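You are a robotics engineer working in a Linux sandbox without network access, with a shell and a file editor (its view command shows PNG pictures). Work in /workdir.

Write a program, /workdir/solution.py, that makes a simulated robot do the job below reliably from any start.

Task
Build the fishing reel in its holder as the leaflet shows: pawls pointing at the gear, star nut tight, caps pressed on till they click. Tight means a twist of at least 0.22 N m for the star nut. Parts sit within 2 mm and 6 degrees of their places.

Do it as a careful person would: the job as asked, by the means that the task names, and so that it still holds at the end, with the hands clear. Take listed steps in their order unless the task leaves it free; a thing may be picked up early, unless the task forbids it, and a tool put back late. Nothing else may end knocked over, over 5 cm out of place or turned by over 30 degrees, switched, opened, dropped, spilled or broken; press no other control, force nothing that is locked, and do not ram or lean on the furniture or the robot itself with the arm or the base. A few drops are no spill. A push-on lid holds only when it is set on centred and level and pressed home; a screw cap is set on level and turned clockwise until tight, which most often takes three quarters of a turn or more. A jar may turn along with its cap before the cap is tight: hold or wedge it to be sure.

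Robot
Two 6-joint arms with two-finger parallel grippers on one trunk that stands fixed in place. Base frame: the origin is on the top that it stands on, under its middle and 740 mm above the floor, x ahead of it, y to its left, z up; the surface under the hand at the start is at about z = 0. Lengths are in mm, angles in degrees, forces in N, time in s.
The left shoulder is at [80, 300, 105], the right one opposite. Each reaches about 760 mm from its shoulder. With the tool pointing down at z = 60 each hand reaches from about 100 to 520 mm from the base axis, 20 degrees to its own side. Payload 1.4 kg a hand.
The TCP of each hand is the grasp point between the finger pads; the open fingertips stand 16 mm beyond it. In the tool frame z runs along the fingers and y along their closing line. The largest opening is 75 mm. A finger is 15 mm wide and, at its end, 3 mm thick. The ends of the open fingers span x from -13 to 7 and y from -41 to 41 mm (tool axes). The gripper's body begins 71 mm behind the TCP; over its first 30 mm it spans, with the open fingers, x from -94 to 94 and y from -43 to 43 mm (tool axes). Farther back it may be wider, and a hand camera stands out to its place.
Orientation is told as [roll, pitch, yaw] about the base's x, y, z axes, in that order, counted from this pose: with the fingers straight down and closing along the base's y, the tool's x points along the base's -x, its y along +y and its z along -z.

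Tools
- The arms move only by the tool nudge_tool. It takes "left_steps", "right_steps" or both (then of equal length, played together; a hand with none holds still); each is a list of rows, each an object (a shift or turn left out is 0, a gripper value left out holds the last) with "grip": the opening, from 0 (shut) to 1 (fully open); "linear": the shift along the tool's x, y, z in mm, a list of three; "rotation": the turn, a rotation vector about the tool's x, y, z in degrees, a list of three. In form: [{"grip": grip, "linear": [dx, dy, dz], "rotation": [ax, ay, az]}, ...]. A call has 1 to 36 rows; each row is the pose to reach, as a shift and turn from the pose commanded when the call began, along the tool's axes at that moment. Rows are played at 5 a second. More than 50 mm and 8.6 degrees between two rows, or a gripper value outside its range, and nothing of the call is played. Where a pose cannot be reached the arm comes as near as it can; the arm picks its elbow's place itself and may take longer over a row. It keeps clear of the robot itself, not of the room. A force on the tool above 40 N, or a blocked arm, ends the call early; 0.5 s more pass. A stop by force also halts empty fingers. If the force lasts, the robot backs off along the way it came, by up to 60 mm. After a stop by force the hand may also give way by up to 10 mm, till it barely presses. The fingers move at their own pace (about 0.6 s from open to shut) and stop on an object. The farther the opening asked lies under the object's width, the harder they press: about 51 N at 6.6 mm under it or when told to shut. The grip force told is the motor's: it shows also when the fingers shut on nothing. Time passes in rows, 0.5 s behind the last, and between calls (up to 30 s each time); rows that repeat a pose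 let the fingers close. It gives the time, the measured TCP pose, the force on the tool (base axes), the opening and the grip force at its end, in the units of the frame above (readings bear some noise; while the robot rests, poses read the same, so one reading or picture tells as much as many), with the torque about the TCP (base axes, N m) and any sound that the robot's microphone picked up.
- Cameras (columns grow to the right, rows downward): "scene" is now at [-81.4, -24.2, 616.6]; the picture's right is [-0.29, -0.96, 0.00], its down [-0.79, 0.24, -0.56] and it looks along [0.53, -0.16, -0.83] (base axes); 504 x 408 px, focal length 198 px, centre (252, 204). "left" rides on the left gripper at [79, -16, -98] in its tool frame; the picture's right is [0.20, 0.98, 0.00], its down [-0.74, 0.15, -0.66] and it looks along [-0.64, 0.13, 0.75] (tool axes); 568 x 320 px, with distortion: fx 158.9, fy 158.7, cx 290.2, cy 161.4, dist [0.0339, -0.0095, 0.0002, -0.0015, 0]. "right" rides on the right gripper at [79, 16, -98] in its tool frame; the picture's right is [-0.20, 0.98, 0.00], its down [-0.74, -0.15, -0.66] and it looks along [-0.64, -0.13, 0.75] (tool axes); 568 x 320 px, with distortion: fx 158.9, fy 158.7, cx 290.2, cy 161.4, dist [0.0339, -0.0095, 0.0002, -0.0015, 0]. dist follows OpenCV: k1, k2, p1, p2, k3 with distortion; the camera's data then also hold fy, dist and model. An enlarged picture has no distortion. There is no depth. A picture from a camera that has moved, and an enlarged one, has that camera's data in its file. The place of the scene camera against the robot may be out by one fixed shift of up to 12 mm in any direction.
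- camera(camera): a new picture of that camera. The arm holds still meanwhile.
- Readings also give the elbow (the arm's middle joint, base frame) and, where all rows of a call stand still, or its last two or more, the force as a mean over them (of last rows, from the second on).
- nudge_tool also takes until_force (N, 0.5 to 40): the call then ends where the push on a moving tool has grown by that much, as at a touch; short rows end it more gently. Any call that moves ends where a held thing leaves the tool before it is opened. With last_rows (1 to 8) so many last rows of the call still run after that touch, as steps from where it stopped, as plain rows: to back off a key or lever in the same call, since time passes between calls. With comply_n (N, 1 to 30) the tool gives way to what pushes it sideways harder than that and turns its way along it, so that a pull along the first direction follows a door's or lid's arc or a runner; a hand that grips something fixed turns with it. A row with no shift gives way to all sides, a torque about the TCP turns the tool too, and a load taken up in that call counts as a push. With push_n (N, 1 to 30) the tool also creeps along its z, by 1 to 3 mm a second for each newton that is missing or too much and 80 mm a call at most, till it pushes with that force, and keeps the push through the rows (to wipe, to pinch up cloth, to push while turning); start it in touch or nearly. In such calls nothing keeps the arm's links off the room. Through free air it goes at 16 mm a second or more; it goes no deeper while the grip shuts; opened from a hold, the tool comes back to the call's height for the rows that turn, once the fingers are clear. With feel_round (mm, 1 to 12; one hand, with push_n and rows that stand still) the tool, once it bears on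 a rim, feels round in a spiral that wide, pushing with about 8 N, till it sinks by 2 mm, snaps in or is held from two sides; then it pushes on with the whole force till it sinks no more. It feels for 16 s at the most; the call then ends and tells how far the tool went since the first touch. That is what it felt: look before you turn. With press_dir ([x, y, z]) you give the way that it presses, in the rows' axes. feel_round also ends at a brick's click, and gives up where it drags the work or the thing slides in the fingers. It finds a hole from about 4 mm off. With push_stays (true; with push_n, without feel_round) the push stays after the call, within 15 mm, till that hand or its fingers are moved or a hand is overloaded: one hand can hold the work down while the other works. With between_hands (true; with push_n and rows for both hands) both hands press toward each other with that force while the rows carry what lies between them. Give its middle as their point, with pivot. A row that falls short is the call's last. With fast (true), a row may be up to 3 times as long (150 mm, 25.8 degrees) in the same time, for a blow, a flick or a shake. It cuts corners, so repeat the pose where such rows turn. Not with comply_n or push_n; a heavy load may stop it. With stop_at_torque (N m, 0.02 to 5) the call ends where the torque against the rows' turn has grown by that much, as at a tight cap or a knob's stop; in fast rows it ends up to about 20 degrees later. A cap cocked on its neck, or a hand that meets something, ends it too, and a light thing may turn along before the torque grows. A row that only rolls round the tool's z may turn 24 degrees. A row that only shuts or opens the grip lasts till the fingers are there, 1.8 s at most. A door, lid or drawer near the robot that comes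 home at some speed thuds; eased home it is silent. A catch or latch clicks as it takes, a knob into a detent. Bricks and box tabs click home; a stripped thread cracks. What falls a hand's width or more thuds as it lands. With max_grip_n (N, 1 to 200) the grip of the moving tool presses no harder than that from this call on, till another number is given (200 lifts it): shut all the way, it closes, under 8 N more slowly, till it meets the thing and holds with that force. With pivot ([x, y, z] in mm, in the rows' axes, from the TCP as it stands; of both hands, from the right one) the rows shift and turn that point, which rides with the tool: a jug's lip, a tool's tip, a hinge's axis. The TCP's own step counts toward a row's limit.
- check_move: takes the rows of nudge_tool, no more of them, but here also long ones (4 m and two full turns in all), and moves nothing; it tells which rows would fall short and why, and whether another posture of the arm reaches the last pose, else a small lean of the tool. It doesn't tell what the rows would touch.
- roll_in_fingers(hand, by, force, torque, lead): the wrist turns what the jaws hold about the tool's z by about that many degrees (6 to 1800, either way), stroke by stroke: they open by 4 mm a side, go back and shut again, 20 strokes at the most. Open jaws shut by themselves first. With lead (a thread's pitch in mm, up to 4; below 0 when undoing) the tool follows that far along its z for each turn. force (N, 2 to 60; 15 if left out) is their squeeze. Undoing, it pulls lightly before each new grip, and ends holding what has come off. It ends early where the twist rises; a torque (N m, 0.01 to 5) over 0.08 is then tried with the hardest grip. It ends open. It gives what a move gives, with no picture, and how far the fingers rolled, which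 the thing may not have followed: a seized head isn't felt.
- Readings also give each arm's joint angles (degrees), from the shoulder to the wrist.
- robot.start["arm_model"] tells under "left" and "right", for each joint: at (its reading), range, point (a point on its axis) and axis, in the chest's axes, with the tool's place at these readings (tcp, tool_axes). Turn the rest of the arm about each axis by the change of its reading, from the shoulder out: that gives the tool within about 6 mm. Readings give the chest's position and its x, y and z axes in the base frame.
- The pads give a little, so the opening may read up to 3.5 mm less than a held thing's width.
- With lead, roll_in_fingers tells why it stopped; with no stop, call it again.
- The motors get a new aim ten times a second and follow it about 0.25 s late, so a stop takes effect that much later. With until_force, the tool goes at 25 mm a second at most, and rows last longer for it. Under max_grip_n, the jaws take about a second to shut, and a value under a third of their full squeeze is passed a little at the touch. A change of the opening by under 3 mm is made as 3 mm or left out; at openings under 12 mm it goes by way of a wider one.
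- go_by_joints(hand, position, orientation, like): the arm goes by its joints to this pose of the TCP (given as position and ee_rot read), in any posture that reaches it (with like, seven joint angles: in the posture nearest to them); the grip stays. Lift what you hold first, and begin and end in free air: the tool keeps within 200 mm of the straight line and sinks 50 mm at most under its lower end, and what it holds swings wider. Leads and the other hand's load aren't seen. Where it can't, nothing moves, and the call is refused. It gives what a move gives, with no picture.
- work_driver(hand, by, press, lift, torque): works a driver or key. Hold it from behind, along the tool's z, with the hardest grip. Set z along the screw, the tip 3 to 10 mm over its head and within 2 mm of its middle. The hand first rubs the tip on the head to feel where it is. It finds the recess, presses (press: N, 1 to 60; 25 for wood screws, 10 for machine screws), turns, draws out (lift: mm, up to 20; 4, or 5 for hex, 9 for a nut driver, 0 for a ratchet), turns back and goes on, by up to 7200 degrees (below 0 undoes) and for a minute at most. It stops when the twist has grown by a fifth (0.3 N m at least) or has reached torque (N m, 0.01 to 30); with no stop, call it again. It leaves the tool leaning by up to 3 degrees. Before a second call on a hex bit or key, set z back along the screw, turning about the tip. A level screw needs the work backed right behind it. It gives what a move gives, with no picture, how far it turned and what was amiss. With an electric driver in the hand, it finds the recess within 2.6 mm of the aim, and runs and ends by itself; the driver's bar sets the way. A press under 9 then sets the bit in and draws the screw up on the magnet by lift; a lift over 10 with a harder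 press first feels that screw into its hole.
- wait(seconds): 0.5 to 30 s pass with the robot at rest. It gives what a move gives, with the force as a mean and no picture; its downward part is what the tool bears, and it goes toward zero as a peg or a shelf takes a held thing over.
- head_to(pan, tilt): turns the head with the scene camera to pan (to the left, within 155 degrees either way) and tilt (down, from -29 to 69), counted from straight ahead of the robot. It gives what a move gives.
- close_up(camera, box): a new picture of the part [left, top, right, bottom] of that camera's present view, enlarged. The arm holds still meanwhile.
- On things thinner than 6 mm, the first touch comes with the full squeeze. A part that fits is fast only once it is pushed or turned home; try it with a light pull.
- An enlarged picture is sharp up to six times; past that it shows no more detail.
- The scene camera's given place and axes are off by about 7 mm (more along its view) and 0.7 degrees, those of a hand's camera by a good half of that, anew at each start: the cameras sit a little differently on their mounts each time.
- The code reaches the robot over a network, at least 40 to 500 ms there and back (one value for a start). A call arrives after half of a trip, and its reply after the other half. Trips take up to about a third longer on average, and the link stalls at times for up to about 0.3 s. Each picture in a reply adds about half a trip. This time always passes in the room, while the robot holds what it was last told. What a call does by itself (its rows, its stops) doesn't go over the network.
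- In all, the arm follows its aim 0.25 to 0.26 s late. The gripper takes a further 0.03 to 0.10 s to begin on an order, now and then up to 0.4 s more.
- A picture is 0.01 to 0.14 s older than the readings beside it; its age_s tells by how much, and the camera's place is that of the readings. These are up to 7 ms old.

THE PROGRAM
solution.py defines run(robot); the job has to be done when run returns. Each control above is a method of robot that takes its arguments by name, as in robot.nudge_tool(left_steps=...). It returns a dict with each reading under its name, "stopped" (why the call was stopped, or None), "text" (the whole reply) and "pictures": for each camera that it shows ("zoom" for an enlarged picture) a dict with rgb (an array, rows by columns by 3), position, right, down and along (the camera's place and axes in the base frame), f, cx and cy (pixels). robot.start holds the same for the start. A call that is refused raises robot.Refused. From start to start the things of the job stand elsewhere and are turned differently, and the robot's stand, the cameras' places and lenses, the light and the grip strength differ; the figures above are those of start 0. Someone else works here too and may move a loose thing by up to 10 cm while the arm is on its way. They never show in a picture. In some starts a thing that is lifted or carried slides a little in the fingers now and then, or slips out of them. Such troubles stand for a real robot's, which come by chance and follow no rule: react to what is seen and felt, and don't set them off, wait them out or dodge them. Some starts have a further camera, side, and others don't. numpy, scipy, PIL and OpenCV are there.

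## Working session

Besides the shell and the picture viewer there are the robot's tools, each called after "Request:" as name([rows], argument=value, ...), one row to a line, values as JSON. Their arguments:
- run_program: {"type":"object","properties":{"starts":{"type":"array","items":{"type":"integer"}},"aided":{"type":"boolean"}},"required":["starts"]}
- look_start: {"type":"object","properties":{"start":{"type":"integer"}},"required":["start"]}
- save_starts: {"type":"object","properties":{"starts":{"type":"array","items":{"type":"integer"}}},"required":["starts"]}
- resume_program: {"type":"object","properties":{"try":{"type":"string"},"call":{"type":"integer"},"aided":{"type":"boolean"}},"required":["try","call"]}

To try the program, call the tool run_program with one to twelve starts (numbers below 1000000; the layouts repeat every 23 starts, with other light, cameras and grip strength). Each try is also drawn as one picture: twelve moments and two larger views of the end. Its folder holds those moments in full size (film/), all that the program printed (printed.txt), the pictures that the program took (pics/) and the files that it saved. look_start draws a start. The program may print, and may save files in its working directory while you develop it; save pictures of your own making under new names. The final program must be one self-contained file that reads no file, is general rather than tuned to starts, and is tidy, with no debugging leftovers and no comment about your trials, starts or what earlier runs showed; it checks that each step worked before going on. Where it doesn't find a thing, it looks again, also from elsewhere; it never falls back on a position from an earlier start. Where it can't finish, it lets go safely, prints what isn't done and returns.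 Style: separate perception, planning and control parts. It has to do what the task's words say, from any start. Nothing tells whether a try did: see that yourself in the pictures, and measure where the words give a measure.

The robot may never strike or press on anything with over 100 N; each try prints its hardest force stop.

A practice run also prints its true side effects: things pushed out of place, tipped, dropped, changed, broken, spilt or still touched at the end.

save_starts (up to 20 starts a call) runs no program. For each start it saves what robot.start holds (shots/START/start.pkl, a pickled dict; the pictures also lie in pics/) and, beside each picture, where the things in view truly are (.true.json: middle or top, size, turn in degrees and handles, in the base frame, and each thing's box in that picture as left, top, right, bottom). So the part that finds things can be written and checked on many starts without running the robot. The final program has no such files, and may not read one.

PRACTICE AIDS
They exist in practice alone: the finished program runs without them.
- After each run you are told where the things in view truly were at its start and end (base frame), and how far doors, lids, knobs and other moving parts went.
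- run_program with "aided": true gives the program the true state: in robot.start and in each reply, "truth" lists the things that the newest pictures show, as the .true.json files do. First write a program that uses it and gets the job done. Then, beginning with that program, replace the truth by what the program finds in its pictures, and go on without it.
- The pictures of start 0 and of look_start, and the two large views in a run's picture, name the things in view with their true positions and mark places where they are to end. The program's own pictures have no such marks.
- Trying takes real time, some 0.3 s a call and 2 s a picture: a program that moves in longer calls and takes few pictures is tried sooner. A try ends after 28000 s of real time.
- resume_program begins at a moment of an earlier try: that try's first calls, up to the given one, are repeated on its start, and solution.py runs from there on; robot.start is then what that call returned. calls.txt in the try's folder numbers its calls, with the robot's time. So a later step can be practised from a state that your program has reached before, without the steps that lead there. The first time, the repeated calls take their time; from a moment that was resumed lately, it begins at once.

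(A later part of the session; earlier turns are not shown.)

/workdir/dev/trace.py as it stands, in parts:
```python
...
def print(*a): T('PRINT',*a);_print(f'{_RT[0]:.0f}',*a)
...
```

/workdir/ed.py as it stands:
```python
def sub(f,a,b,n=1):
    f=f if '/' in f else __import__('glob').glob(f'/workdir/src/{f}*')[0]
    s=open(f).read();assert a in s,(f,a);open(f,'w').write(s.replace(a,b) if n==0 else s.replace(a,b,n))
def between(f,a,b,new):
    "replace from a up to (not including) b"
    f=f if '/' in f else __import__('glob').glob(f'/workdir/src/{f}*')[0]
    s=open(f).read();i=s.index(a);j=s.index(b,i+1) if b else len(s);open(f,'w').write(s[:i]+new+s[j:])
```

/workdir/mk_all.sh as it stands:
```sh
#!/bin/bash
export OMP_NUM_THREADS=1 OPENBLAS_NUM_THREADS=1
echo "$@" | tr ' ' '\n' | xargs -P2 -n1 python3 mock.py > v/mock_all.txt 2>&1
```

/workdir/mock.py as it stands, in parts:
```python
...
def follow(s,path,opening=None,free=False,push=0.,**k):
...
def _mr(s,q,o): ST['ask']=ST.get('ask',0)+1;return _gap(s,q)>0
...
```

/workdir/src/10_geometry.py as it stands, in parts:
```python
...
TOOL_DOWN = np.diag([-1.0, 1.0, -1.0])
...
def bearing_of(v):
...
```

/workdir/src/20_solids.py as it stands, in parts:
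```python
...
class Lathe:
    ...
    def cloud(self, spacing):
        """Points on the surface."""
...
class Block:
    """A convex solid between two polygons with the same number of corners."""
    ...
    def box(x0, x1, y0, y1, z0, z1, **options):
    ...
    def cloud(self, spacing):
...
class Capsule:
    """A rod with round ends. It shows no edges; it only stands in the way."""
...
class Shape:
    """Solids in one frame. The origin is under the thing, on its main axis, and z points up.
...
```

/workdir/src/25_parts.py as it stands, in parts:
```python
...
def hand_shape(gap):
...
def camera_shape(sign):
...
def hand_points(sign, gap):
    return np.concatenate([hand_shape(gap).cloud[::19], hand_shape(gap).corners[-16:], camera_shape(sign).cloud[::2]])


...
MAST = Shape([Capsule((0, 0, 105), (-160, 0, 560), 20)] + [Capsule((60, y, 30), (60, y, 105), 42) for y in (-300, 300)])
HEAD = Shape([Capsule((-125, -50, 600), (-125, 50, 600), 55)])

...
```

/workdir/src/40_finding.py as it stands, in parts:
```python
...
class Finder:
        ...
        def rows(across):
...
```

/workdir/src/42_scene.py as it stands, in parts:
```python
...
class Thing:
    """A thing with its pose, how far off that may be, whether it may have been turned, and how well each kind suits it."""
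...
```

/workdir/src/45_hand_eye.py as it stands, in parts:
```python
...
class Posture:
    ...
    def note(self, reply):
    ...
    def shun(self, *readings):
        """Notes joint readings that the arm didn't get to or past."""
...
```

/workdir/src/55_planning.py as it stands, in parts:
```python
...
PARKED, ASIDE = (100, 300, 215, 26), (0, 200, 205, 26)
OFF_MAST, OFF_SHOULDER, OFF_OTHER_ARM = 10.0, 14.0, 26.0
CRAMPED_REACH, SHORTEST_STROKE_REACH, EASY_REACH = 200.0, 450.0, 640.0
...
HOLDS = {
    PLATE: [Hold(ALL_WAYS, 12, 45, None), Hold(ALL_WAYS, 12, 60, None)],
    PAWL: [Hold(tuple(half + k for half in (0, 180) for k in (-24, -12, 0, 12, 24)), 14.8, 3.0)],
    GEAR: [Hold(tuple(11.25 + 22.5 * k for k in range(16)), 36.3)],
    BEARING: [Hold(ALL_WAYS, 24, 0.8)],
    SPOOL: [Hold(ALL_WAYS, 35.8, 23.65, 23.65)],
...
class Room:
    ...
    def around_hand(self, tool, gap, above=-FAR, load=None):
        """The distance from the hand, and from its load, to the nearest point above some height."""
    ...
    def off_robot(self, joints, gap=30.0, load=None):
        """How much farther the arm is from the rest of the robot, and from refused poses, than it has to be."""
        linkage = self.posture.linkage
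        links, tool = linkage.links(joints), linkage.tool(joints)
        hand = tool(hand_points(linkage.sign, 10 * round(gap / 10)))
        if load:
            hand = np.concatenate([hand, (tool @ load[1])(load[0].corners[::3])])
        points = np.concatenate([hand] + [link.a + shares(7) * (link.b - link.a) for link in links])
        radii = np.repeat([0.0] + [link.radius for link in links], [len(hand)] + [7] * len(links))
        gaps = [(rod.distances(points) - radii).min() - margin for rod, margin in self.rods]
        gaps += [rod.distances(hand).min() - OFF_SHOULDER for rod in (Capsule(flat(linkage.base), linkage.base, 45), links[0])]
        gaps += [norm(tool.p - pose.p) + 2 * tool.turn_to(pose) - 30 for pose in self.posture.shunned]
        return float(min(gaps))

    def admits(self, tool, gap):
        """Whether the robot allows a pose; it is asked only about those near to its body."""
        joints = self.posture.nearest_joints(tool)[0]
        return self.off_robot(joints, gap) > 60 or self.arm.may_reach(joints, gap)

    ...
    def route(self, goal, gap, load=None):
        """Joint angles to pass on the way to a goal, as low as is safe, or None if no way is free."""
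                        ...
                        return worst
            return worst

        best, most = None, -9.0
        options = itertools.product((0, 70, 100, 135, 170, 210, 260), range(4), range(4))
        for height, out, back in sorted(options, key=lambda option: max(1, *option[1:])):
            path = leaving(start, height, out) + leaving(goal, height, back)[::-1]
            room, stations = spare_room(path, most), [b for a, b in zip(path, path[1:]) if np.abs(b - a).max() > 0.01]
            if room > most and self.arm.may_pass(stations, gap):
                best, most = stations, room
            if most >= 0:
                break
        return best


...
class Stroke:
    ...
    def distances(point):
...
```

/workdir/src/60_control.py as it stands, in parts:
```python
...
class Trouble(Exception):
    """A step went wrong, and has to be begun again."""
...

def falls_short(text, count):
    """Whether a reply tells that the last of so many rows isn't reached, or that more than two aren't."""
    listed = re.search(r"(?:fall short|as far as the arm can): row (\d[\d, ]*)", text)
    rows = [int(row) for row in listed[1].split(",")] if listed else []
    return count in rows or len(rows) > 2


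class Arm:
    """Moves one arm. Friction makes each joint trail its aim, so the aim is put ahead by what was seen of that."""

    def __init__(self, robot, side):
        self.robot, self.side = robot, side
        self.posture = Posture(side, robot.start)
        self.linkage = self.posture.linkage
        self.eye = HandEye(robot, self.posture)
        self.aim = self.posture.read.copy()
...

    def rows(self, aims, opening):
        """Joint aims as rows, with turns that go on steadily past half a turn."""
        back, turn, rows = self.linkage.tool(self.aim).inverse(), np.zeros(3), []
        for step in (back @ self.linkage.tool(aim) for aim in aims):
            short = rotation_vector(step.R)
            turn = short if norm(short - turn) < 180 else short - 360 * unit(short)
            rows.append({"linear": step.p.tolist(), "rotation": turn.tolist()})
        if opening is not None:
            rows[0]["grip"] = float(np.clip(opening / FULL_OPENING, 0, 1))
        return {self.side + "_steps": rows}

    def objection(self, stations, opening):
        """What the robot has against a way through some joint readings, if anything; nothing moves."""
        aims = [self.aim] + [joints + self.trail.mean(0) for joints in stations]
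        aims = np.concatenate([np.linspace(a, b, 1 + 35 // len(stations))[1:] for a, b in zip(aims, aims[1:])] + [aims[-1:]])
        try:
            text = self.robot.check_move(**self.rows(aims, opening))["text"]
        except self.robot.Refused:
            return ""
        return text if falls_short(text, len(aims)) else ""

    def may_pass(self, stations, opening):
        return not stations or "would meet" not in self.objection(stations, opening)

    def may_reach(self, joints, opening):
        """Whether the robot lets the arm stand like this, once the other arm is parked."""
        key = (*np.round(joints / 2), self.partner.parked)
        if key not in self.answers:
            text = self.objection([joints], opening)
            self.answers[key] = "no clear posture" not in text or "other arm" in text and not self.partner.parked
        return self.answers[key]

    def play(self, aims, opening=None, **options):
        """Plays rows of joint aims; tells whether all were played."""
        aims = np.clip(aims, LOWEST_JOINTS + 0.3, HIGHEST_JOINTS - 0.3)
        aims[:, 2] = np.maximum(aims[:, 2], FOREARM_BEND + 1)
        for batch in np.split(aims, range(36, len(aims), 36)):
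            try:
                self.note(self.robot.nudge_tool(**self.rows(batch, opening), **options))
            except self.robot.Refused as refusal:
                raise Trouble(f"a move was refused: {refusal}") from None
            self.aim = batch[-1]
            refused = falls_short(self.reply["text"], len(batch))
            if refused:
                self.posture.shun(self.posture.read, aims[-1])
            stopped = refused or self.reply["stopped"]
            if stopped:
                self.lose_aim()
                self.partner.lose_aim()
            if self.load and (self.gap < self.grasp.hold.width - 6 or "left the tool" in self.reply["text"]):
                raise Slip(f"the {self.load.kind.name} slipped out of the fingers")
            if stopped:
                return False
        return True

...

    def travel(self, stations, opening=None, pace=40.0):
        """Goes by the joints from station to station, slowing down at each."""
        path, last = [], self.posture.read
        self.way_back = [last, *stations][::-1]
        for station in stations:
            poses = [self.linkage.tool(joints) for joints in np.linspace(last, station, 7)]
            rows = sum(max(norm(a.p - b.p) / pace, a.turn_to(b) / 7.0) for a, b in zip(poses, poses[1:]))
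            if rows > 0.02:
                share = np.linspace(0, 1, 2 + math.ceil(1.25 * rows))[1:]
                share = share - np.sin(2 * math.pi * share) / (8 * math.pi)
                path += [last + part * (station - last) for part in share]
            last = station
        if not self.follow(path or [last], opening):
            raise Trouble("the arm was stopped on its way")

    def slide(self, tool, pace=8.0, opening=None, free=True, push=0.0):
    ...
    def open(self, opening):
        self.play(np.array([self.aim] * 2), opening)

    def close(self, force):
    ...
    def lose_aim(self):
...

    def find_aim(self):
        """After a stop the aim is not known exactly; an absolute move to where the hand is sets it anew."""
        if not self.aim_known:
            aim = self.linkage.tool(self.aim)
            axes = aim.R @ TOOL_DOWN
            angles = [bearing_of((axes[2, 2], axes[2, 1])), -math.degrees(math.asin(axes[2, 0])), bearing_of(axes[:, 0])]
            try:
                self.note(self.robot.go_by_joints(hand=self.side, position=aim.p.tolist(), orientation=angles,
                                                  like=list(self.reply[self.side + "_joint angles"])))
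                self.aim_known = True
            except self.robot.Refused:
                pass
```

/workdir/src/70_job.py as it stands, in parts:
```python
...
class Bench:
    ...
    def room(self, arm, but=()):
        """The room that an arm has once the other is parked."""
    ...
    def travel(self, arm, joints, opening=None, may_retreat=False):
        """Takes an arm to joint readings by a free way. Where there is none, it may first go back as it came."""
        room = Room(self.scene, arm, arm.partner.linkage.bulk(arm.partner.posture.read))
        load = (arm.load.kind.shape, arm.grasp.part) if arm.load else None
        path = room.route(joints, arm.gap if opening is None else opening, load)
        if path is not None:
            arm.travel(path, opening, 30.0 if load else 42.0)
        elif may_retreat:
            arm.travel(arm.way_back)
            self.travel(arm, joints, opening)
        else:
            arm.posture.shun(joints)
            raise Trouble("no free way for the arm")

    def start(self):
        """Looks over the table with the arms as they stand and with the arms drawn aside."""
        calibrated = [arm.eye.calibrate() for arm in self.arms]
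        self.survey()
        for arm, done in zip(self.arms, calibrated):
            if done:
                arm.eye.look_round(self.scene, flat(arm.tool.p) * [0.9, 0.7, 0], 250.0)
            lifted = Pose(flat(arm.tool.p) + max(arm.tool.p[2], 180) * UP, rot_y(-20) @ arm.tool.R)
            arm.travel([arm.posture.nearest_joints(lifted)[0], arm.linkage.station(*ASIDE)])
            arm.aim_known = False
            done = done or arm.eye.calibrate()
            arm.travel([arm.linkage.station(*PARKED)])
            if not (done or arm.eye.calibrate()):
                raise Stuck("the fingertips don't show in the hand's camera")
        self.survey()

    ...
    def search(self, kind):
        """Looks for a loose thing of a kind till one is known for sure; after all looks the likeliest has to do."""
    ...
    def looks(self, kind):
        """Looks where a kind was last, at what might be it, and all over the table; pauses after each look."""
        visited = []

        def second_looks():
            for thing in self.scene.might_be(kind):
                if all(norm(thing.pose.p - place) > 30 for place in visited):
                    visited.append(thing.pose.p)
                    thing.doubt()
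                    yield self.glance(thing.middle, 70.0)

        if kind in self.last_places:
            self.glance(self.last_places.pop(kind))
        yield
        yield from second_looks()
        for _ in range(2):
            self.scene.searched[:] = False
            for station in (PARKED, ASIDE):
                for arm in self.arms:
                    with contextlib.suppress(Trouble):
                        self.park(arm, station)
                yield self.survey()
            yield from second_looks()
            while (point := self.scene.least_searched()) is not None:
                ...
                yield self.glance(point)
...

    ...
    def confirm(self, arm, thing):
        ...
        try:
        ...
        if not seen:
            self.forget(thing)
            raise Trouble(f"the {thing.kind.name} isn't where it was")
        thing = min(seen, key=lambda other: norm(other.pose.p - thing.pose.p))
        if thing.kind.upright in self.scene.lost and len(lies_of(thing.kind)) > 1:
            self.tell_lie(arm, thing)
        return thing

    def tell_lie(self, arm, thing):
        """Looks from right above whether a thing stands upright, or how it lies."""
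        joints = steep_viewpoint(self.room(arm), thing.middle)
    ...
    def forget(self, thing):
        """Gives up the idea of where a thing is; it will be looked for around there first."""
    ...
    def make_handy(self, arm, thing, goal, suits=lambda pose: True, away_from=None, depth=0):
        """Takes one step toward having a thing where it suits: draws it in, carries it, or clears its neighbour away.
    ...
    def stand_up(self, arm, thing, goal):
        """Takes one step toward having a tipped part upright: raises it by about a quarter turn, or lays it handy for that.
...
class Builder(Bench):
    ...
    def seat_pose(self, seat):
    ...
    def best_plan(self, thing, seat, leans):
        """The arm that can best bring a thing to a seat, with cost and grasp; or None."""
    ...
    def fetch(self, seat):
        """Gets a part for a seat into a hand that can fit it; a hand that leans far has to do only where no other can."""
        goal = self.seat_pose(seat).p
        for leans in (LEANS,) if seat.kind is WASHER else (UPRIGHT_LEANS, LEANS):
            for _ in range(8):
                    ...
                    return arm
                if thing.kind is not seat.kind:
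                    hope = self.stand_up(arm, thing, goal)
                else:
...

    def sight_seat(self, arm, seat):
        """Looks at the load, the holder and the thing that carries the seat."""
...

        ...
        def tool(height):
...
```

```bash
cd /workdir && cat mock.py; python3 - <<'E'
from ed import *
between('60','def falls_short','class Arm:','')
sub('60','''            text = self.robot.check_move(**self.rows(aims, opening))["text"]
        except self.robot.Refused:
            return ""
        return text if falls_short(text, len(aims)) else ""
''','''            return self.robot.check_move(**self.rows(aims, opening))["text"]
        except self.robot.Refused:
            return ""
''')
sub('60','''    def objection(self, stations, opening):
        """What the robot has against a way through some joint readings, if anything; nothing moves."""''','''    def verdict(self, stations, opening):
        """What the robot says of a way through some joint readings; nothing moves."""''')
sub('60','self.objection(','self.verdict(',0)
between('60','            self.aim = batch[-1]\n','            if self.load and (self.gap','''            passed, self.aim = [self.aim, *batch], batch[-1]
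            refused = re.search(r"as far as the arm can: row (\\d+)", self.reply["text"])
            if self.reply["stopped"]:
                self.lose_aim()
                self.partner.lose_aim()
            elif refused:
                self.lose_aim()
                self.find_aim(passed[max(int(refused[1]) - 2, 0)])
            stopped = refused or self.reply["stopped"]
            if refused or "blocked" in (stopped or ""):
                self.posture.shun(aims[-1])
''')
between('60','    def find_aim(self):',None,'''    def find_aim(self, joints=None):
        """After a stop the aim is not known exactly; an absolute move to where the hand is, or near by, sets it anew."""
        if not self.aim_known:
            joints = self.aim if joints is None else joints
            aim = self.linkage.tool(joints)
            axes = aim.R @ TOOL_DOWN
            angles = [bearing_of((axes[2, 2], axes[2, 1])), -math.degrees(math.asin(axes[2, 0])), bearing_of(axes[:, 0])]
            with contextlib.suppress(self.robot.Refused):
                self.note(self.robot.go_by_joints(hand=self.side, position=aim.p.tolist(), orientation=angles,
                                                  like=list(self.reply[self.side + "_joint angles"])))
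                self.aim, self.aim_known = joints, True
''')
sub('60','''        path, last = [], self.posture.read
        self.way_back = [last, *stations][::-1]
        for station in stations:''','''        path = [self.posture.read]
        for last, station in zip(path + stations, stations):''')
sub('60','''            last = station
        if not self.follow(path or [last], opening):
            raise Trouble("the arm was stopped on its way")
''','''        done = self.follow(path[1:] or path, opening)
        misses = np.abs(path - self.posture.read).max(1)
        self.way_back = path[misses.argmin()::-1]
        if done and misses[-1] > 6:
            self.lose_aim()
        if not done or misses[-1] > 6:
            raise Trouble("the arm was stopped on its way")
''')
sub('70','arm.travel(arm.way_back)','arm.follow(arm.way_back)')
sub('25','HEAD = Shape(','''OVER_FEET = Shape([Block.box(25, 95, y - 100, y + 100, -55, 55) for y in (-300, 300)])  # the robot keeps its hands out of it
HEAD = Shape(''')
sub('25','hand_shape(gap).corners[-16:], ','*hand_shape(gap).pieces, ')
sub('55','OFF_MAST, OFF_SHOULDER, OFF_OTHER_ARM = 10.0, 14.0, 26.0','OFF_FEET, OFF_MAST, OFF_SHOULDER, OFF_OTHER_ARM = 8.0, 10.0, 14.0, 26.0')
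sub('55','''        if load:
            hand = np.concatenate([hand, (tool''','''        gaps = [OVER_FEET.distances(hand).min() - OFF_FEET]
        if load:
            hand = np.concatenate([hand, (tool''')
sub('55','        gaps = [(rod.distances(points)','        gaps += [(rod.distances(points)')
E
python3 -c "
from lab import *
print(len(hand_points(1,30)),len(np.unique(hand_points(1,30),axis=0)))"; python3 t103.py
```

```text
"""planning-only mock: python3 mock.py LAYOUT[:seed] ...  (seed>0: shove parts about)"""
import lab
from lab import *
import re,ast,traceback
G=lab.__dict__;LOG=[];ST={}
def log(*a): LOG.append(' '.join(str(x) for x in a))
def world(s,seed):
    runs=[r for r in sorted(glob.glob('runs/0[2-9][0-9]_start*/state0.pkl')) if int(r.split('start')[1].split('/')[0])%23==s]
    run=runs[-1].split('/')[1];b=load_state(run,0);T={}
    for t in truth(s): T[t['name'],tuple(t['centre'])]=t['yaw']
    ST['boxes']=[c for n,c in T if 'box' in n];sc=b.scene;keep=[t for t in sc.things if t.state==STANDING];rng=np.random.default_rng(seed*100+s)
    for kind in {x.kind:0 for x in SEATS}:
        have=[t for t in sc.all_of(kind) if t.merit>.42];tc=[c for (n,c) in T if KINDS.get(n) is kind]
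        if len(tc)>=kind.count: have=[t for t in have if any(norm(flat(t.pose.p-c))<25 for c in tc)]
        have=have[:kind.count]
        for (n,c),y in T.items():
            if KINDS.get(n) is kind and len(have)<kind.count and all(norm(flat(t.pose.p-c))>40 for t in have): have.append(Thing(kind,Pose(flat(c)+(15*UP if kind is WASHER else 0),rot_z(y))))
        while len(have)<kind.count:
            p=np.array([rng.uniform(150,600),rng.uniform(-600,600),0])
            if all(norm(flat(t.pose.p-p))>t.kind.shape.radius+45 for t in sc.things+have) and sc.bare[cell_of(p)]: have.append(Thing(kind,Pose(p,rot_z(rng.uniform(0,360)))))
        keep+=have
    for t in keep: t.merits={t.kind:1.}
    sc.things=keep
    for t in keep:
        if seed and t.state==LOOSE and t.kind is not WASHER and rng.random()<.4:
            for _ in range(20):
                p=t.pose.p+rng.uniform(30,100)*heading(rng.uniform(0,360));pose=Pose(p,rot_z(rng.uniform(0,360)));pts=pose(t.kind.shape.corners)
                if all(o.kind.shape.distances(o.pose.inverse()(pts)).min()>15 and norm(flat(o.pose.p-p))>40 for o in keep if o is not t) and sc.bare[cell_of(pts)].mean()>.8 and norm(p)>90+t.kind.shape.radius and min(a.linkage.reach_to(p) for a in b.arms)>110+t.kind.shape.radius and min(a.linkage.reach_to(p) for a in b.arms)<700: t.pose=pose;break
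    sc.map_clutter()
    for a in b.arms:
        a.posture.errors=np.zeros(9);a.posture.read=a.linkage.station(*PARKED);a.aim=a.posture.read.copy()
    return b
def follow(s,path,opening=None,free=False,push=0.,**k):
    b=ST['b'];ST['t']+=.2*len(path)+.8
    if opening is not None: s.posture.gap=opening
    o=s.partner;room=Room(b.scene,s,o.linkage.bulk(o.posture.read)) if len(path)>6 else None
    if room:
        sh,s.posture.shunned=s.posture.shunned,[];d=min(room.off_robot(q) for q in path);s.posture.shunned=sh
        if d<-4: log('  NEAR-ROBOT',round(d),s.tool.p.round())
    q=np.array(path[-1]);s.posture.read=s.aim=q
    if s.load: s.load.pose=s.tool@s.grasp.part
    return True
Arm.follow=follow
osl=Arm.slide
def slide(s,tool,*a,**k):
    r=osl(s,tool,*a,**k)
    if norm(s.tool.p-tool.p)>1.5: log('  SHORT',round(norm(s.tool.p-tool.p)),tool.p.round(),traceback.extract_stack()[-2].name)
    return r
Arm.slide=slide
Arm.relax=lambda s:None
def _gap(s,q):
    L=s.linkage;p=L.tool(q)(hand_points(L.sign,30))*[1,L.sign,1]
    return min(c.distances(p).min() for y in(300,-300) for c in (Capsule((62,y-75,15),(62,y+75,15),33),Capsule((60,y,0),(60,y,105),62)))
def _mr(s,q,o): ST['ask']=ST.get('ask',0)+1;return _gap(s,q)>0
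Arm.may_reach=_mr;Arm.may_pass=lambda s,st,o:True
def _open(s,g): s.posture.gap=g
Arm.open=_open
def _close(s,f): s.posture.gap=ST['w']
Arm.close=_close
Arm.touch_down=lambda s,tool,beyond=8.:(s.slide(tool.raised(-3) if s.load else tool),True)[1]
def _press(s,tool,f,beyond=3.):
    if s.load and s.load.kind is NUT: ST['turn']=0;return
    s.slide(tool);s.clicks+=1
Arm.press=_press
osw=Arm.swing
def swing(s,tool,about,angle,push=0.,**k):
    r=osw(s,tool,about,angle,push,**k)
    if s.load: ST['turn']-=angle;ST['sw']+=1
    return r
Arm.swing=swing
Arm.twist=property(lambda s:.5 if ST['turn']>2150 else .05)
Bench.sight=lambda s,arm,t,*a,**k:True
Bench.check_load=lambda *a,**k:None
def sight_seat(s,arm,seat):
    h=s.scene.one(HOLDER)
    if not len(arm.eye.camera.pixels(arm.tool@arm.eye.mount,[h.middle])): log('  holder middle out of sight',seat.kind.name)
Builder.sight_seat=sight_seat
def lr(s,sc,p,r):
    m=np.linalg.norm(CELLS-p,axis=2)<r+50
    for c in ST['boxes']: m&=np.linalg.norm(CELLS-flat(c),axis=2)>60
    sc.bare|=m;sc.map_clutter();return sc.near(p,r)
HandEye.look_round=lr
def seated(s,kind,place,rise,others): return Fit(place,1.,100)
HandEye.seated=seated
op=Bench.pick
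def pick(s,arm,t,g):
    ST['w']=g.hold.width;log(' pick',arm.side[0],t.kind.name,t.pose.p[:2].round(),'r',int(arm.linkage.reach_to(t.pose.p)),'lean',g.lean);ST['picks']+=1;ST['lean']=g.lean;return op(s,arm,t,g)
Bench.pick=pick
osd=Bench.set_down
def sd(s,arm,p,*a): log(' set_down',p.p[:2].round(),arm.load.kind.name);ST['sd'].append(arm.load.kind.name[:5]);return osd(s,arm,p,*a)
Bench.set_down=sd
oi=Builder.insert
def ins(s,arm,seat):
    if arm.grasp.lean>24: ST['hi'].append(f'{seat.kind.name}{arm.grasp.lean}')
    oi(s,arm,seat);t=s.fitted[seat]
    if seat.kind is not NUT:
        for a in (arm,):
            if plan_press(s.room(a,[t]),seat.kind,Pose(s.seat_pose(seat).p,t.pose.R),max(seat.rise-seat.kind.shape.height,seat.drop)+8) is None: log('  NO-PRESS',seat.kind.name)
Builder.insert=ins
og=Builder.grip_nut
def gn(s,arm,*a): ST['w']=38;ST['grips']+=1;return og(s,arm,*a)
Builder.grip_nut=gn
ops=G['plan_stroke']
def ps(room,t,*a):
    r=ops(room,t,*a);log(' stroke',t.kind.name,int(room.posture.linkage.reach_to(t.pose.p)),bool(r));return r
G['plan_stroke']=ps
G['print']=lambda *a:log('  PRINT',*a)
if __name__=='__main__':
  for arg in sys.argv[1:]:
    s,seed=(list(map(int,arg.split(':')))+[0])[:2];LOG.clear();b=world(s,seed);ST.update(b=b,t=0,picks=0,sd=[],hi=[],turn=0,sw=0,grips=0);t0=time.time();res='OK'
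    try:
        b.find_holder()
        for seat in STEPS: log('==',seat.kind.name);b.fit(seat)
    except (Stuck,Trouble) as e: res=f'FAIL {e}'
    except Exception: res='CRASH '+traceback.format_exc()[-700:]
    b.finish();open(f'v/mock{arg}.txt','w').write('\n'.join(LOG)+'\n')
    import collections
    odd=collections.Counter(re.sub(r'-?\d+\.?','',l).replace('[','').replace(']','').strip()[:60] for l in LOG if l.startswith('  '))
    sys.stdout.write(f"{arg} {res} holder r {[int(a.linkage.reach_to(b.scene.one(HOLDER).pose.p)) for a in b.arms]} grips {ST['grips']} down {' '.join(ST['sd'])} hi {ST['hi']} {dict(odd) or ''} cpu {time.time()-t0:.0f}\n");sys.stdout.flush()
434 389
right (84.4, -191.3, 0) [-0.04 -0.04 -0.06 -2.43  1.65  0.79 -9.79 -5.15  1.91]
  9.7 way -32 lean -24 apart -3 -3 jroom 22 [ 60.   7. 133.  66.   4.  12.]
  10.1 way -32 lean -16 apart -5 -3 jroom 26 [ 61.  -2. 138.  62.   3.  15.]
  10.3 way -32 lean -32 apart -3 -3 jroom 18 [ 58.  15. 129.  70.   5.  11.]
  10.6 way -17 lean -32 apart -4 -4 jroom 17 [ 66.  16. 127.  71.   2.   5.]
  11.2 way -47 lean 3 apart -9 -9 jroom 26 [ 64. -26. 149.  57.  -3.  33.]
  11.4 way -47 lean -8 apart -8 -8 jroom 29 [ 58. -13. 144.  59.   2.  27.]
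  12.5 way -47 lean -16 apart -9 -9 jroom 26 [ 55.  -4. 140.  62.   5.  23.]
  12.5 way -32 lean -8 apart -11 -7 jroom 29 [ 63. -11. 142.  59.   1.  17.]
  13.3 way -2 lean -32 apart -8 -9 jroom 17 [ 74.  17. 127.  71.  -2.  -1.]
  13.3 way -47 lean -24 apart -9 -9 jroom 23 [ 52.   4. 136.  65.   7.  20.]
  14.0 way -17 lean -24 apart -11 -10 jroom 21 [ 67.   8. 132.  67.   1.   5.]
  14.0 way -47 lean -32 apart -9 -9 jroom 20 [ 51.  13. 131.  68.   9.  17.]
  15.0 way 12 lean -32 apart -11 -11 jroom 17 [ 82.  16. 127.  71.  -6.  -8.]
  15.6 way 57 lean -32 apart -11 -11 jroom 22 [106.   9. 136.  66. -17. -26.]
right (83.3, -184, 0) [-0.04 -0.04 -0.06 -2.43  1.65  0.79 -9.79 -5.15  1.91]
  8.2 way -18 lean -32 apart 2 2 jroom 17 [ 67.  17. 126.  71.   2.   5.]
  9.1 way -33 lean -8 apart -5 -3 jroom 29 [ 64. -10. 141.  59.   1.  18.]
  9.5 way -33 lean -16 apart -4 -4 jroom 26 [ 62.  -1. 137.  62.   3.  16.]
  10.1 way -3 lean -32 apart -2 -4 jroom 16 [ 75.  18. 125.  72.  -2.  -1.]
  10.2 way -33 lean -24 apart -4 -4 jroom 22 [ 61.   8. 132.  66.   5.  14.]
  10.6 way -18 lean -24 apart -5 -4 jroom 21 [ 68.   9. 130.  67.   1.   6.]
  10.8 way -33 lean -32 apart -4 -4 jroom 18 [ 60.  16. 127.  70.   6.  12.]
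  11.7 way -48 lean 3 apart -10 -9 jroom 27 [ 66. -24. 148.  56.  -3.  35.]
  11.8 way 11 lean -32 apart -5 -7 jroom 17 [ 83.  17. 126.  71.  -6.  -7.]
  11.9 way -48 lean -8 apart -9 -9 jroom 29 [ 59. -12. 143.  59.   2.  28.]
  12.6 way 26 lean -32 apart -6 -7 jroom 18 [ 90.  16. 127.  70.  -9. -13.]
  13.0 way -48 lean -16 apart -10 -10 jroom 27 [ 56.  -3. 139.  61.   5.  24.]
  13.3 way 71 lean -32 apart -7 -5 jroom 24 [114.   6. 139.  64. -20. -33.]
  13.8 way 41 lean -8 apart -12 -12 jroom 29 [ 90. -12. 143.  59.  -6. -30.]
left (90, -176, 0) [ 0.13  1.03 -1.02  1.99  0.86 -3.42  1.94  1.59  1.76]
  6.6 way -3 lean 31 apart 0 1 jroom 62 [-86.  29.  96.  23.  -3.   7.]
  6.9 way -3 lean 38 apart 3 3 jroom 62 [-86.  24. 106.  10.  -3.   7.]
  7.3 way -3 lean 44 apart 3 3 jroom 61 [-86.  21. 114.  -1.  -4.   6.]
  7.4 way 11 lean 38 apart 1 1 jroom 59 [-89.  24. 105.  11.   8.  -8.]
  7.5 way -3 lean 47 apart 4 4 jroom 57 [-86.  20. 118.  -6.  -4.   6.]
  7.7 way -3 lean 50 apart 4 4 jroom 54 [-86.  19. 121. -12.  -4.   6.]
  7.8 way 11 lean 44 apart 1 1 jroom 58 [-90.  21. 113.   0.   9.  -7.]
  7.9 way -3 lean 54 apart 5 5 jroom 49 [-86.  18. 126. -20.  -4.   6.]
  8.0 way 11 lean 47 apart 2 2 jroom 58 [-90.  20. 117.  -5.  10.  -7.]
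  8.1 way -3 lean 58 apart 5 6 jroom 45 [-86.  18. 130. -28.  -5.   6.]
  8.3 way 11 lean 50 apart 2 2 jroom 55 [-90.  20. 120. -11.  11.  -6.]
  8.4 way -3 lean 62 apart 6 6 jroom 42 [-85.  19. 133. -36.  -5.   6.]
  8.5 way 11 lean 54 apart 2 2 jroom 50 [-91.  19. 125. -18.  12.  -6.]
  8.6 way -18 lean 38 apart -1 -1 jroom 65 [-83.  25. 104.  13. -14.  21.]
```

```bash
cd /workdir && grep -n "STOPPED" runs/038_start74/trace.txt | cut -c1-150; n=$(grep -n "STOPPED.*force" runs/038_start74/trace.txt | head -1 | cut -d: -f1); sed -n "$((n-34)),$((n+14))p" runs/038_start74/trace.txt | sed -E 's/\[ +/[/g; s/ +/ /g; s/\. / /g; s/\.\]/]/g' | cut -c1-170; sed -n '/^def spool_shape/,/^def [a-z_]*shape/p' src/25_parts.py; sed -n 1,16p src/25_parts.py
```

```text
725: 724.1   STOPPED stopped in row 2 (right hand): the force on the tool passed its limit at 72 N (the readings are from after the stop); the command
 701.6 follow #237 back plate ok 0.58 521 tool [0 0 -0] [-0 -0 -0] thing [-0.1 -0.1] 0.00
 701.6 follow #238 back plate ok 0.65 144 tool [-0 -0 -0] [0 0 0] thing [0.2 0.3] -0.00
 701.6 TRUTH line spool (399.0, -210.0, 145.0) 155.00
 703.3 slide [0.6 0.3 1.4] miss [-0.4 -0.4 -0.4] 0.20 F [-2.2 -0.4 -3.1] load z 117.63
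 703.3 TRUTH line spool (400.0, -209.0, 146.0) 155.00
 704.2 slide [0.3 0.4 0.4] miss [-0.1 -0.3 0.7] 0.10 F [0.2 -0.3 -2.6] load z 118.68
 704.2 TRUTH line spool (399.0, -209.0, 138.0) 155.00
 706.0 slide [0.1 0.3 -9.7] miss [-0.6 1 1.6] 0.20 F [0.6 0.1 -1.4] load z 110.59
 706.0 TRUTH line spool (399.0, -210.0, 132.0) 155.00
 707.6 slide [0.6 -1 -6.6] miss [-1 -0.3 0.5] 0.10 F [2.6 1.2 -0.5] load z 104.52
 707.6 TRUTH line spool (398.0, -210.0, 122.0) 155.00
 709.0 slide [1 0.3 -9 ] miss [-1.7 -0.2 -0.9] 0.30 F [0.2 0.3 -0.4] load z 94.61
 709.0 TRUTH line spool (399.0, -209.0, 112.0) 155.00
 710.3 slide [1.6 0.2 -9 ] miss [-0.4 -0.5 -0.8] 0.20 F [1.9 1.7 -0.8] load z 84.87
 710.3 TRUTH line spool (400.0, -209.0, 104.0) 155.00
 711.7 slide [0.3 0.5 -9 ] miss [-0.3 0.5 0.3] 0.20 F [1.3 0.1 -0.8] load z 76.17
 711.7 TRUTH line spool (400.0, -209.0, 97.0) 155.00
 713.0 slide [0.3 -0.5 -9 ] miss [0.1 -0.3 2.4] 0.00 F [1.3 0.6 -0.9] load z 69.60
 713.0 TRUTH line spool (399.0, -209.0, 90.0) 155.00
 714.6 slide [-0.1 0.3 -9 ] miss [-0.1 0.1 1.9] 0.10 F [-0.5 0.4 -0.1] load z 62.49
 714.6 TRUTH line spool (399.0, -209.0, 79.0) 155.00
 715.9 slide [0.1 -0.1 -9 ] miss [-0.7 -0.1 -1.6] 0.30 F [0 0.2 -1.1] load z 51.91
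 715.9 TRUTH line spool (399.0, -209.0, 69.0) 155.00
 717.3 slide [0.7 0.1 -9 ] miss [-0.5 0.6 -1.3] 0.20 F [0.9 0.1 -0.4] load z 41.63
 717.3 TRUTH line spool (399.0, -209.0, 65.0) 155.00
 718.7 slide [0.4 -0.6 -5.6] miss [-0.4 -0.1 1.3] 0.10 F [1 0.3 1.1] load z 37.26
 720.2 slide [0.4 0.2 -6 ] miss [-0.3 0.3 5.8] 0.10 F [0.3 0.8 3.5] load z 37.06
 721.8 slide [0.3 -0.3 -6 ] miss [-0.4 -0 5.8] 0.10 F [1.3 0.2 8.1] load z 36.90 push 3.00
 722.8 TRUTH reel back plate (402.0, -206.0, 67.0) -45.00
 722.8 TRUTH check pawl (376.0, -187.0, 29.0) -50.00
 722.8 TRUTH ratchet gear (398.0, -209.0, 30.0) 22.00
 722.8 TRUTH line spool (399.0, -208.0, 65.0) 154.00
 724.1 TEXT stops so far: 1, the hardest at 72 N
 724.1 TEXT stopped in row 2 (right hand): the force on the tool passed its limit at 72 N (the readings are from after the stop); the commanded pose is now the measured o
 724.1 STOPPED stopped in row 2 (right hand): the force on the tool passed its limit at 72 N (the readings are from after the stop); the commanded pose is now the measure
 724.9 TEXT stops so far: 1, the hardest at 72 N
 726.9 TEXT stops so far: 1, the hardest at 72 N
 726.9 slide [0 0 51.5] miss [0.8 0 -2.3] 0.10 F [-2.9 -0.8 -1 ] tip z 117.60
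 726.9 follow #239 holder ok 0.74 306 tool [-0 -0.1 0.4] [-0 0 -0] thing [-0 0] 0.10
 726.9 follow #240 back plate ok 0.60 638 tool [0.2 -0.1 -0.3] [0 0 -0] thing [-0.7 0.3] 0.10
 726.9 follow #241 back plate ok 0.64 327 tool [-0 0 -0.1] [-0 -0 0] thing [0.1 -0.1] -0.10
 726.9 MEASURE #242 spool 0.77 391 [-0.3 0.3 0.5] -0.50 0.40 rival 0.20
 726.9 ==== FIT 6 bearing call 638 cpu 118
 726.9 plan bearing ('right', 1.8, 10)
 726.9 travel right [[243, -178, 99], [369, -95, 100], [369, -95, 79]]
 735.2 TEXT stops so far: 1, the hardest at 72 N
 735.2 follow #243 holder ok 0.62 211 tool [-0.1 -1.4 0.1] [-0.2 0.1 -0 ] thing [-0.2 1.2] 0.00
 735.2 follow #244 handle cap ok 0.67 45 tool [0.3 0 0.1] [0 -0 -0.1] thing [-3.3 0.1] -0.00
 735.2 follow #245 handle cap ok 0.87 31 tool [0.2 -0.3 0 ] [-0.1 -0 -0.1] thing [-0.8 3.1] 0.00
def spool_shape():
    body = Lathe([(54, 0), (54, 3), (46, 3), (46, 20.5), (54, 20.5), (54, 23.65), (17.9, 23.65), (17.9, 36)],
                 [(6.4, 0), (6.4, 27.7), (12.5, 27.7), (12.5, 34.8), (13.7, 36)],
                 [(54, 0, 1), (54, 23.65, 1), (17.9, 23.65, 0.5), (17.6, 36, 1.5), (13.7, 36, 1.5),
                  (12.5, 27.7, 0.7), (6.4, 27.7, 1)])
    pins = [pin(3.95, 1.3, 23.65, HANDLE_PIN_TOP, (s * HANDLE_PIN, 0)) for s in (-1, 1)]
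    dots = [Lathe([], at=38.24 * heading(a), rings=[(4.85, 23.65, 0.7)]) for a in (45, 90, 135, 225, 270, 315)]
    return Shape([body] + pins + dots, Shape(pins + dots))


def guard_shape():

# ======================================================================================================
# The things of the job, and the hand
# ======================================================================================================

SPINDLE_TOP = 98.0
PAWL_PIN, PAWL_PIN_TOP = 35.0, 16.7
GUARD_PINS, GUARD_PIN_TOP = -68.2, 19.7
HANDLE_PIN, HANDLE_PIN_TOP = 41.2, 57.0
HOLDER_TOP = 18.0
REST_TOP = 15.0
FINGERTIP = 16.0
LEAFLET_TOP = 57.0


def pin(radius, chamfer, z0, z1, at):
```

```bash
cd /workdir && python3 - <<'E'
from ed import *
sub('25','return np.concatenate([hand_shape(gap).cloud[::19], *hand_shape(gap).pieces, camera_shape(sign).cloud[::2]])','return np.concatenate([hand_shape(gap).cloud[::19], np.unique(hand_shape(gap).corners, axis=0), camera_shape(sign).cloud[::2]])')
sub('60','''    def verdict(self, stations, opening):
        """What the robot says of a way through some joint readings; nothing moves."""''','''    def verdict(self, stations):
        """What the robot says of a way through some joint readings, with the fingers as they stand; nothing moves."""''')
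sub('60','self.rows(aims, opening))["text"]','self.rows(aims))["text"]')
sub('60','def rows(self, aims, opening):','def rows(self, aims, opening=None):')
sub('60','''def may_pass(self, stations, opening):
        return not stations or "would meet" not in self.verdict(stations, opening)''','''def may_pass(self, stations):
        return not stations or "would meet" not in self.verdict(stations)''')
sub('60','def may_reach(self, joints, opening):','def may_reach(self, joints):')
sub('60','key = (*np.round(joints / 2), self.partner.parked)','key = (*np.round(joints / 2), round(self.gap / 5), self.partner.parked)')
sub('60','self.verdict([joints], opening)','self.verdict([joints])')
sub('60','''            elif refused:
                self.lose_aim()
''','''            elif refused:
                self.posture.shun(passed[int(refused[1])])
                self.lose_aim()
''')
sub('60','''            stopped = refused or self.reply["stopped"]
            if refused or "blocked" in (stopped or ""):
                self.posture.shun(aims[-1])
''','')
sub('60','''            if self.reply["stopped"]:
                self.lose_aim()
''','''            stopped = refused or self.reply["stopped"]
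            if self.reply["stopped"]:
                self.lose_aim()
''')
sub('60','def travel(self, stations, opening=None, pace=40.0):','def travel(self, stations, pace=40.0):')
sub('60','''        done = self.follow(path[1:] or path, opening)''','''        done = self.follow(path[1:] or path)''')
sub('60','''        if not done or misses[-1] > 6:
''','''        if not done or misses[-1] > 6:
            self.posture.shun(self.posture.read, path[-1])
''')
sub('60','''        self.play(np.array([self.aim] * 2), opening)
''','''        if abs(self.gap - opening) > 2:
            self.play(np.array([self.aim] * 2), opening)
''')
sub('55','self.arm.may_reach(joints, gap)','self.arm.may_reach(joints)')
sub('55','self.arm.may_pass(stations, gap)','self.arm.may_pass(stations)')
between('70','        path = room.route(joints, arm.gap if','    def start(self):','''        if opening is not None and (opening < arm.gap or room.around_hand(arm.tool, opening) > 2):
            arm.open(opening)
        path = room.route(joints, arm.gap, load)
        if path is not None:
            arm.travel(path, 30.0 if load else 42.0)
            arm.open(arm.gap if opening is None else opening)
        elif may_retreat:
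            arm.follow(arm.way_back)
            self.travel(arm, joints, opening)
        else:
            arm.posture.shun(joints)
            raise Trouble("no free way for the arm")

''')
sub('70','''            self.tell_lie(arm, thing)
        return thing
''','''            self.tell_lie(arm, thing)
        if thing.kind in HOLDS:
            arm.open(HOLDS[thing.kind][0].width + 12)
        return thing
''')
between('70','                if thing.kind is not seat.kind:\n','        self.forget(thing)\n        raise Trouble(f"the {seat.kind.name} can\'t be brought','''                if not plan and not any(self.prepare(one, thing, seat, leans) for one in (arm, arm.partner)):
                    break
''')
sub('70','''        goal = self.seat_pose(seat).p
        for leans in''','''        for leans in''')
sub('70','''    def sight_seat(self''','''    def prepare(self, arm, thing, seat, leans):
        """Takes one step toward having a thing stand so that it can be fitted; tells whether there was such a step."""
        goal = self.seat_pose(seat).p
        if thing.kind is not seat.kind:
            return self.stand_up(arm, thing, goal)
        return self.make_handy(arm, thing, goal, lambda pose: self.best_plan(Thing(seat.kind, pose), seat, leans))

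    def sight_seat(self''')
sub('./mock.py','def _mr(s,q,o):','def _mr(s,q):');sub('./mock.py','lambda s,st,o:True','lambda s,st:True')
sub('./mock.py','''Capsule((62,y-75,15),(62,y+75,15),33)''','''OVER_FEET''')
E
sed -n '/    def play/,/    def follow/p' src/60_control.py; cat src/42_scene.py
```

```text
    def play(self, aims, opening=None, **options):
        """Plays rows of joint aims; tells whether all were played."""
        aims = np.clip(aims, LOWEST_JOINTS + 0.3, HIGHEST_JOINTS - 0.3)
        aims[:, 2] = np.maximum(aims[:, 2], FOREARM_BEND + 1)
        for batch in np.split(aims, range(36, len(aims), 36)):
            try:
                self.note(self.robot.nudge_tool(**self.rows(batch, opening), **options))
            except self.robot.Refused as refusal:
                raise Trouble(f"a move was refused: {refusal}") from None
            passed, self.aim = [self.aim, *batch], batch[-1]
            refused = re.search(r"as far as the arm can: row (\d+)", self.reply["text"])
            stopped = refused or self.reply["stopped"]
            if self.reply["stopped"]:
                self.lose_aim()
                self.partner.lose_aim()
            elif refused:
                self.posture.shun(passed[int(refused[1])])
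                self.lose_aim()
                self.find_aim(passed[max(int(refused[1]) - 2, 0)])
            if self.load and (self.gap < self.grasp.hold.width - 6 or "left the tool" in self.reply["text"]):
                raise Slip(f"the {self.load.kind.name} slipped out of the fingers")
            if stopped:
                return False
        return True

    def follow(self, path, opening=None, free=False, push=0.0, **options):

# ======================================================================================================
# Perception: what is known of the table
# ======================================================================================================

LOOSE, HELD, FITTED, STANDING = "loose", "held", "fitted", "standing"
CELL = 10.0
CELLS = np.dstack(np.meshgrid(np.arange(-400, 1150, CELL), np.arange(-1150, 1150, CELL), [0.0]))
CLUTTER_HEIGHT = 115.0
SURE = 0.4


class Thing:
    """A thing with its pose, how far off that may be, whether it may have been turned, and how well each kind suits it."""

    def __init__(self, kind, pose, merits=None, unsure=5.0):
        self.kind, self.pose, self.merits, self.unsure = kind, pose, merits or {kind.upright: 1.0}, unsure
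        self.turned = True
        self.state = STANDING if kind in (LEAFLET, HOLDER, REST) else LOOSE

    @property
    def merit(self):
        return self.merits[self.kind.upright]

    @property
    def placed(self):
        return self.kind.shape, self.pose

    @property
    def middle(self):
        return self.pose.p + self.pose.axis * min(self.kind.shape.height / 2, 20.0)

    def doubt(self):
        self.merits[self.kind.upright] = min(self.merit, SURE - 0.05)


class Scene:
    """The things on the table, the cells where bare table was seen, and those that show something unknown.

    Parts of a kind that was lost from sight may have fallen over.
    """

    def __init__(self):
        self.things, self.lost = [], set()
        self.bare = np.zeros(CELLS.shape[:2], bool)
        self.foreign = np.zeros(CELLS.shape[:2], bool)
        self.searched = np.zeros(CELLS.shape[:2], bool)
        self.on_table = np.zeros(CELLS.shape[:2], bool)
        self.clutter = np.zeros((0, 3))

    @property
    def small_kinds(self):
        return SMALL_KINDS + tuple(kind for kind in FALLEN_KINDS if kind.upright in self.lost)

    def all_of(self, kind, state=None):
        found = [thing for thing in self.things if thing.kind.upright is kind.upright and state in (None, thing.state)]
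        return sorted(found, key=lambda thing: -thing.merit)

    def one(self, kind, state=None):
        return next(iter(self.all_of(kind, state)), None)

    def loose(self, kind):
        return [thing for thing in self.all_of(kind) if thing.state in (LOOSE, STANDING)]

    def might_be(self, kind):
        """The small loose things that may have been taken for something else than a kind, the likeliest first."""
        found = [thing for thing in self.things if thing.state == LOOSE and thing.kind not in LARGE_KINDS
                 and thing.merits.get(kind, 0.0) > (0.5 * thing.merit if thing.merit > 0.5 else 0.0)]
        return sorted(found, key=lambda thing: thing.merit - thing.merits[kind])

    def near(self, point, reach, but=()):
        return [thing for thing in self.things if thing.state != HELD and thing not in but
                and norm(flat(thing.pose.p - point)) < reach + thing.kind.shape.radius]

    def neighbours(self, thing):
        """The shapes, with their poses, that may hide a part of a thing."""
        return [other.placed for other in self.near(thing.pose.p, 100, [thing]) if other.kind is not LEAFLET]

    def take_in(self, sighting, unsure, trusted):
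        """Notes a sighting. A trusted one replaces what was thought to be there; else the better one stays."""
        kind, place = sighting.kind, sighting.pose.p
        thing = Thing(kind, Pose(flat(place) + sighting.height * UP, rot_z(sighting.pose.yaw)), sighting.merits, unsure)
        rivals = [other for other in self.things if other.state in (LOOSE, STANDING) and (
            other.kind is kind and kind in (LEAFLET, *LARGE_KINDS) or other.kind not in (LEAFLET, HOLDER)
            and norm(flat(other.pose.p - place)) < 0.7 * (other.kind.shape.radius + kind.shape.radius) + unsure
            and (other.kind in LARGE_KINDS) == (kind in LARGE_KINDS))]
        if trusted:
            thing.merits[kind.upright] = max([thing.merit] + [other.merit for other in rivals if other.kind is kind])
        found = [thing]
        if kind is REST_WITH_WASHER:
            found = [Thing(part, thing.pose.raised(z), {part: thing.merit}, unsure) for part, z in ((REST, 0), (WASHER, REST_TOP))]
        if trusted or all(other.merit < thing.merit for other in rivals):
            self.things = [other for other in self.things if other not in rivals] + found
        return found[-1]

    def drop_absent(self, finder, but=()):
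        """Forgets loose things whose place a view shows as bare table."""
        for thing in [thing for thing in self.things if thing.state == LOOSE and thing not in but]:
            ring = thing.pose.raised(min(thing.kind.shape.height, 16.0))(0.7 * thing.kind.shape.radius * round_directions(12))
            points = np.concatenate([ring, thing.pose(thing.kind.shape.corners[::7])])
            if np.mean(finder.from_above(points) == TABLE) > 0.95:
                self.things.remove(thing)

    def survey(self, view):
        """Takes in a view of the scene camera."""
        finder = Finder(set_on_feet(view))
        finder.explain(FEET, Pose(), 4)
        self.drop_absent(finder)
        for kind in (LEAFLET, *LARGE_KINDS):
            known = self.one(kind)
            if not known or known.state == LOOSE or known.state == STANDING and known.merit < 0.6:
                sighting = finder.leaflet() if kind is LEAFLET else finder.large(kind, (300, 0), 750)
                if sighting and sighting.merit > 0.25:
                    self.take_in(sighting, 4.0, False)
            if self.one(kind):
                finder.explain(*self.one(kind).placed, 6)
        for thing in self.things:
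            if thing.state == FITTED or thing.kind is REST and not self.loose(WASHER):
                finder.explain(*thing.placed, 6)
        for sighting in finder.small(self.small_kinds, within_reach):
            self.take_in(sighting, 4.0, False)
        colours = finder.from_above(CELLS)
        self.bare |= colours == TABLE
        self.searched |= ndimage.binary_erosion(colours == TABLE, np.ones((3, 3)))
        self.foreign |= (colours != UNSEEN) & (finder.view.sample(finder.explained, finder.view.project(CELLS)) == 0)
        self.map_clutter()

    def least_searched(self):
        """The place with the most table around it where a part may have been missed, or None."""
        open_cells = self.on_table & ~self.searched & within_reach(CELLS)
        for shape, pose in [(FEET, Pose())] + [thing.placed for thing in self.things if thing.state != HELD]:
            open_cells &= (shape.distances(pose.inverse()(CELLS.reshape(-1, 3))) > 25).reshape(open_cells.shape)
        weights = np.where(self.unknown, 0.05, 1.0) * open_cells
        density = cv2.GaussianBlur(weights, (0, 0), 60 / CELL) * open_cells
        return CELLS.reshape(-1, 3)[density.argmax()] if density.max() > 0.002 else None

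    def map_clutter(self):
        """Unknown things count as boxes that stand on the cells where no table was seen, also where they may hide its rim."""
        labels, _ = ndimage.label(ndimage.binary_opening(self.bare, iterations=2))
        table = np.zeros(self.bare.shape, np.uint8)
        main = labels == 1 + np.argmax(np.bincount(labels.ravel(), minlength=2)[1:])
        if main.any():
            cv2.fillConvexPoly(table, cv2.convexHull(np.argwhere(main)[:, ::-1].astype(np.int32)), 1)
        self.on_table = ndimage.binary_erosion(table, iterations=2)
        beyond = ndimage.binary_dilation(table, iterations=25) & (CELLS[..., 0] > 160)
        unknown = self.foreign & ~self.bare & (self.on_table | beyond) & within_reach(CELLS)
        for shape, pose in [(FEET, Pose())] + [thing.placed for thing in self.things if thing.state != HELD]:
            unknown &= (shape.distances(pose.inverse()(CELLS.reshape(-1, 3))) > 25).reshape(unknown.shape)
        self.unknown = unknown = ndimage.binary_opening(unknown, np.ones((4, 4)))
        self.things = [thing for thing in self.things if thing.merit > 0.5 or thing.state != LOOSE or thing.kind in LARGE_KINDS
                       or ndimage.binary_erosion(~unknown & self.on_table, iterations=1)[cell_of(thing.pose.p)]]
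        rim = CELLS[ndimage.binary_dilation(unknown, iterations=2) & ~ndimage.binary_dilation(unknown)]
        self.clutter = np.concatenate([CELLS[ndimage.binary_dilation(unknown)] + CLUTTER_HEIGHT * UP]
                                      + [rim + z * UP for z in np.linspace(5, CLUTTER_HEIGHT, 8)])


def cell_of(points):
    index = np.round((np.asarray(points)[..., :2] - CELLS[0, 0, :2]) / CELL).astype(int)
    index = np.clip(index, 0, np.array(CELLS.shape[1::-1]) - 1)
    return index[..., 1], index[..., 0]


def within_reach(point):
    x, y = point[..., 0], point[..., 1]
    return (np.hypot(x - 60, np.abs(y) - 300) < 880) & (x > 0.6 * np.abs(y) - 400)
```

```bash
cd /workdir && python3 - <<'E'
from ed import *
sub('60','''        if abs(self.gap - opening) > 2:
            self.play(np.array([self.aim] * 2), opening)
''','''        for _ in range(2):
            if abs(self.gap - opening) > 2:
                self.play(np.array([self.aim] * 2), opening)
''')
E
./mk_all.sh 7 13 0 2 5 9 16 3; cat v/mock_all.txt; grep -A8 "== spindle" v/mock7.txt
```

```text
13 OK holder r [319, 549] grips 11 down pawl handl hi [] {'NEAR-ROBOT': 2, 'PRINT Once more: no free way for the arm': 1} cpu 57
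7 OK holder r [325, 552] grips 11 down back  pawl gear spind hi [] {'NEAR-ROBOT': 1} cpu 61
0 OK holder r [611, 352] grips 11 down spool sleev spind handl hi ['cork washer31']  cpu 55
2 OK holder r [264, 517] grips 13 down pawl spool beari hi []  cpu 66
5 OK holder r [609, 356] grips 11 down press sleev star  line  hi []  cpu 71
9 OK holder r [324, 550] grips 11 down pawl gear beari hi []  cpu 59
16 OK holder r [302, 611] grips 13 down pawl gear beari line  hi []  cpu 46
3 OK holder r [531, 253] grips 11 down pawl beari star  line  hi []  cpu 76
== spindle cap
 pick r spindle cap [  89. -180.] r 123 lean 3
  NEAR-ROBOT -6 [  34. -177.  116.]
 set_down [280. -80.] spindle cap
 pick l spindle cap [280. -80.] r 439 lean 10
== handle
 pick l handle [326. 298.] r 265 lean 3
== handle
 pick l handle [317. -10.] r 402 lean 10
```

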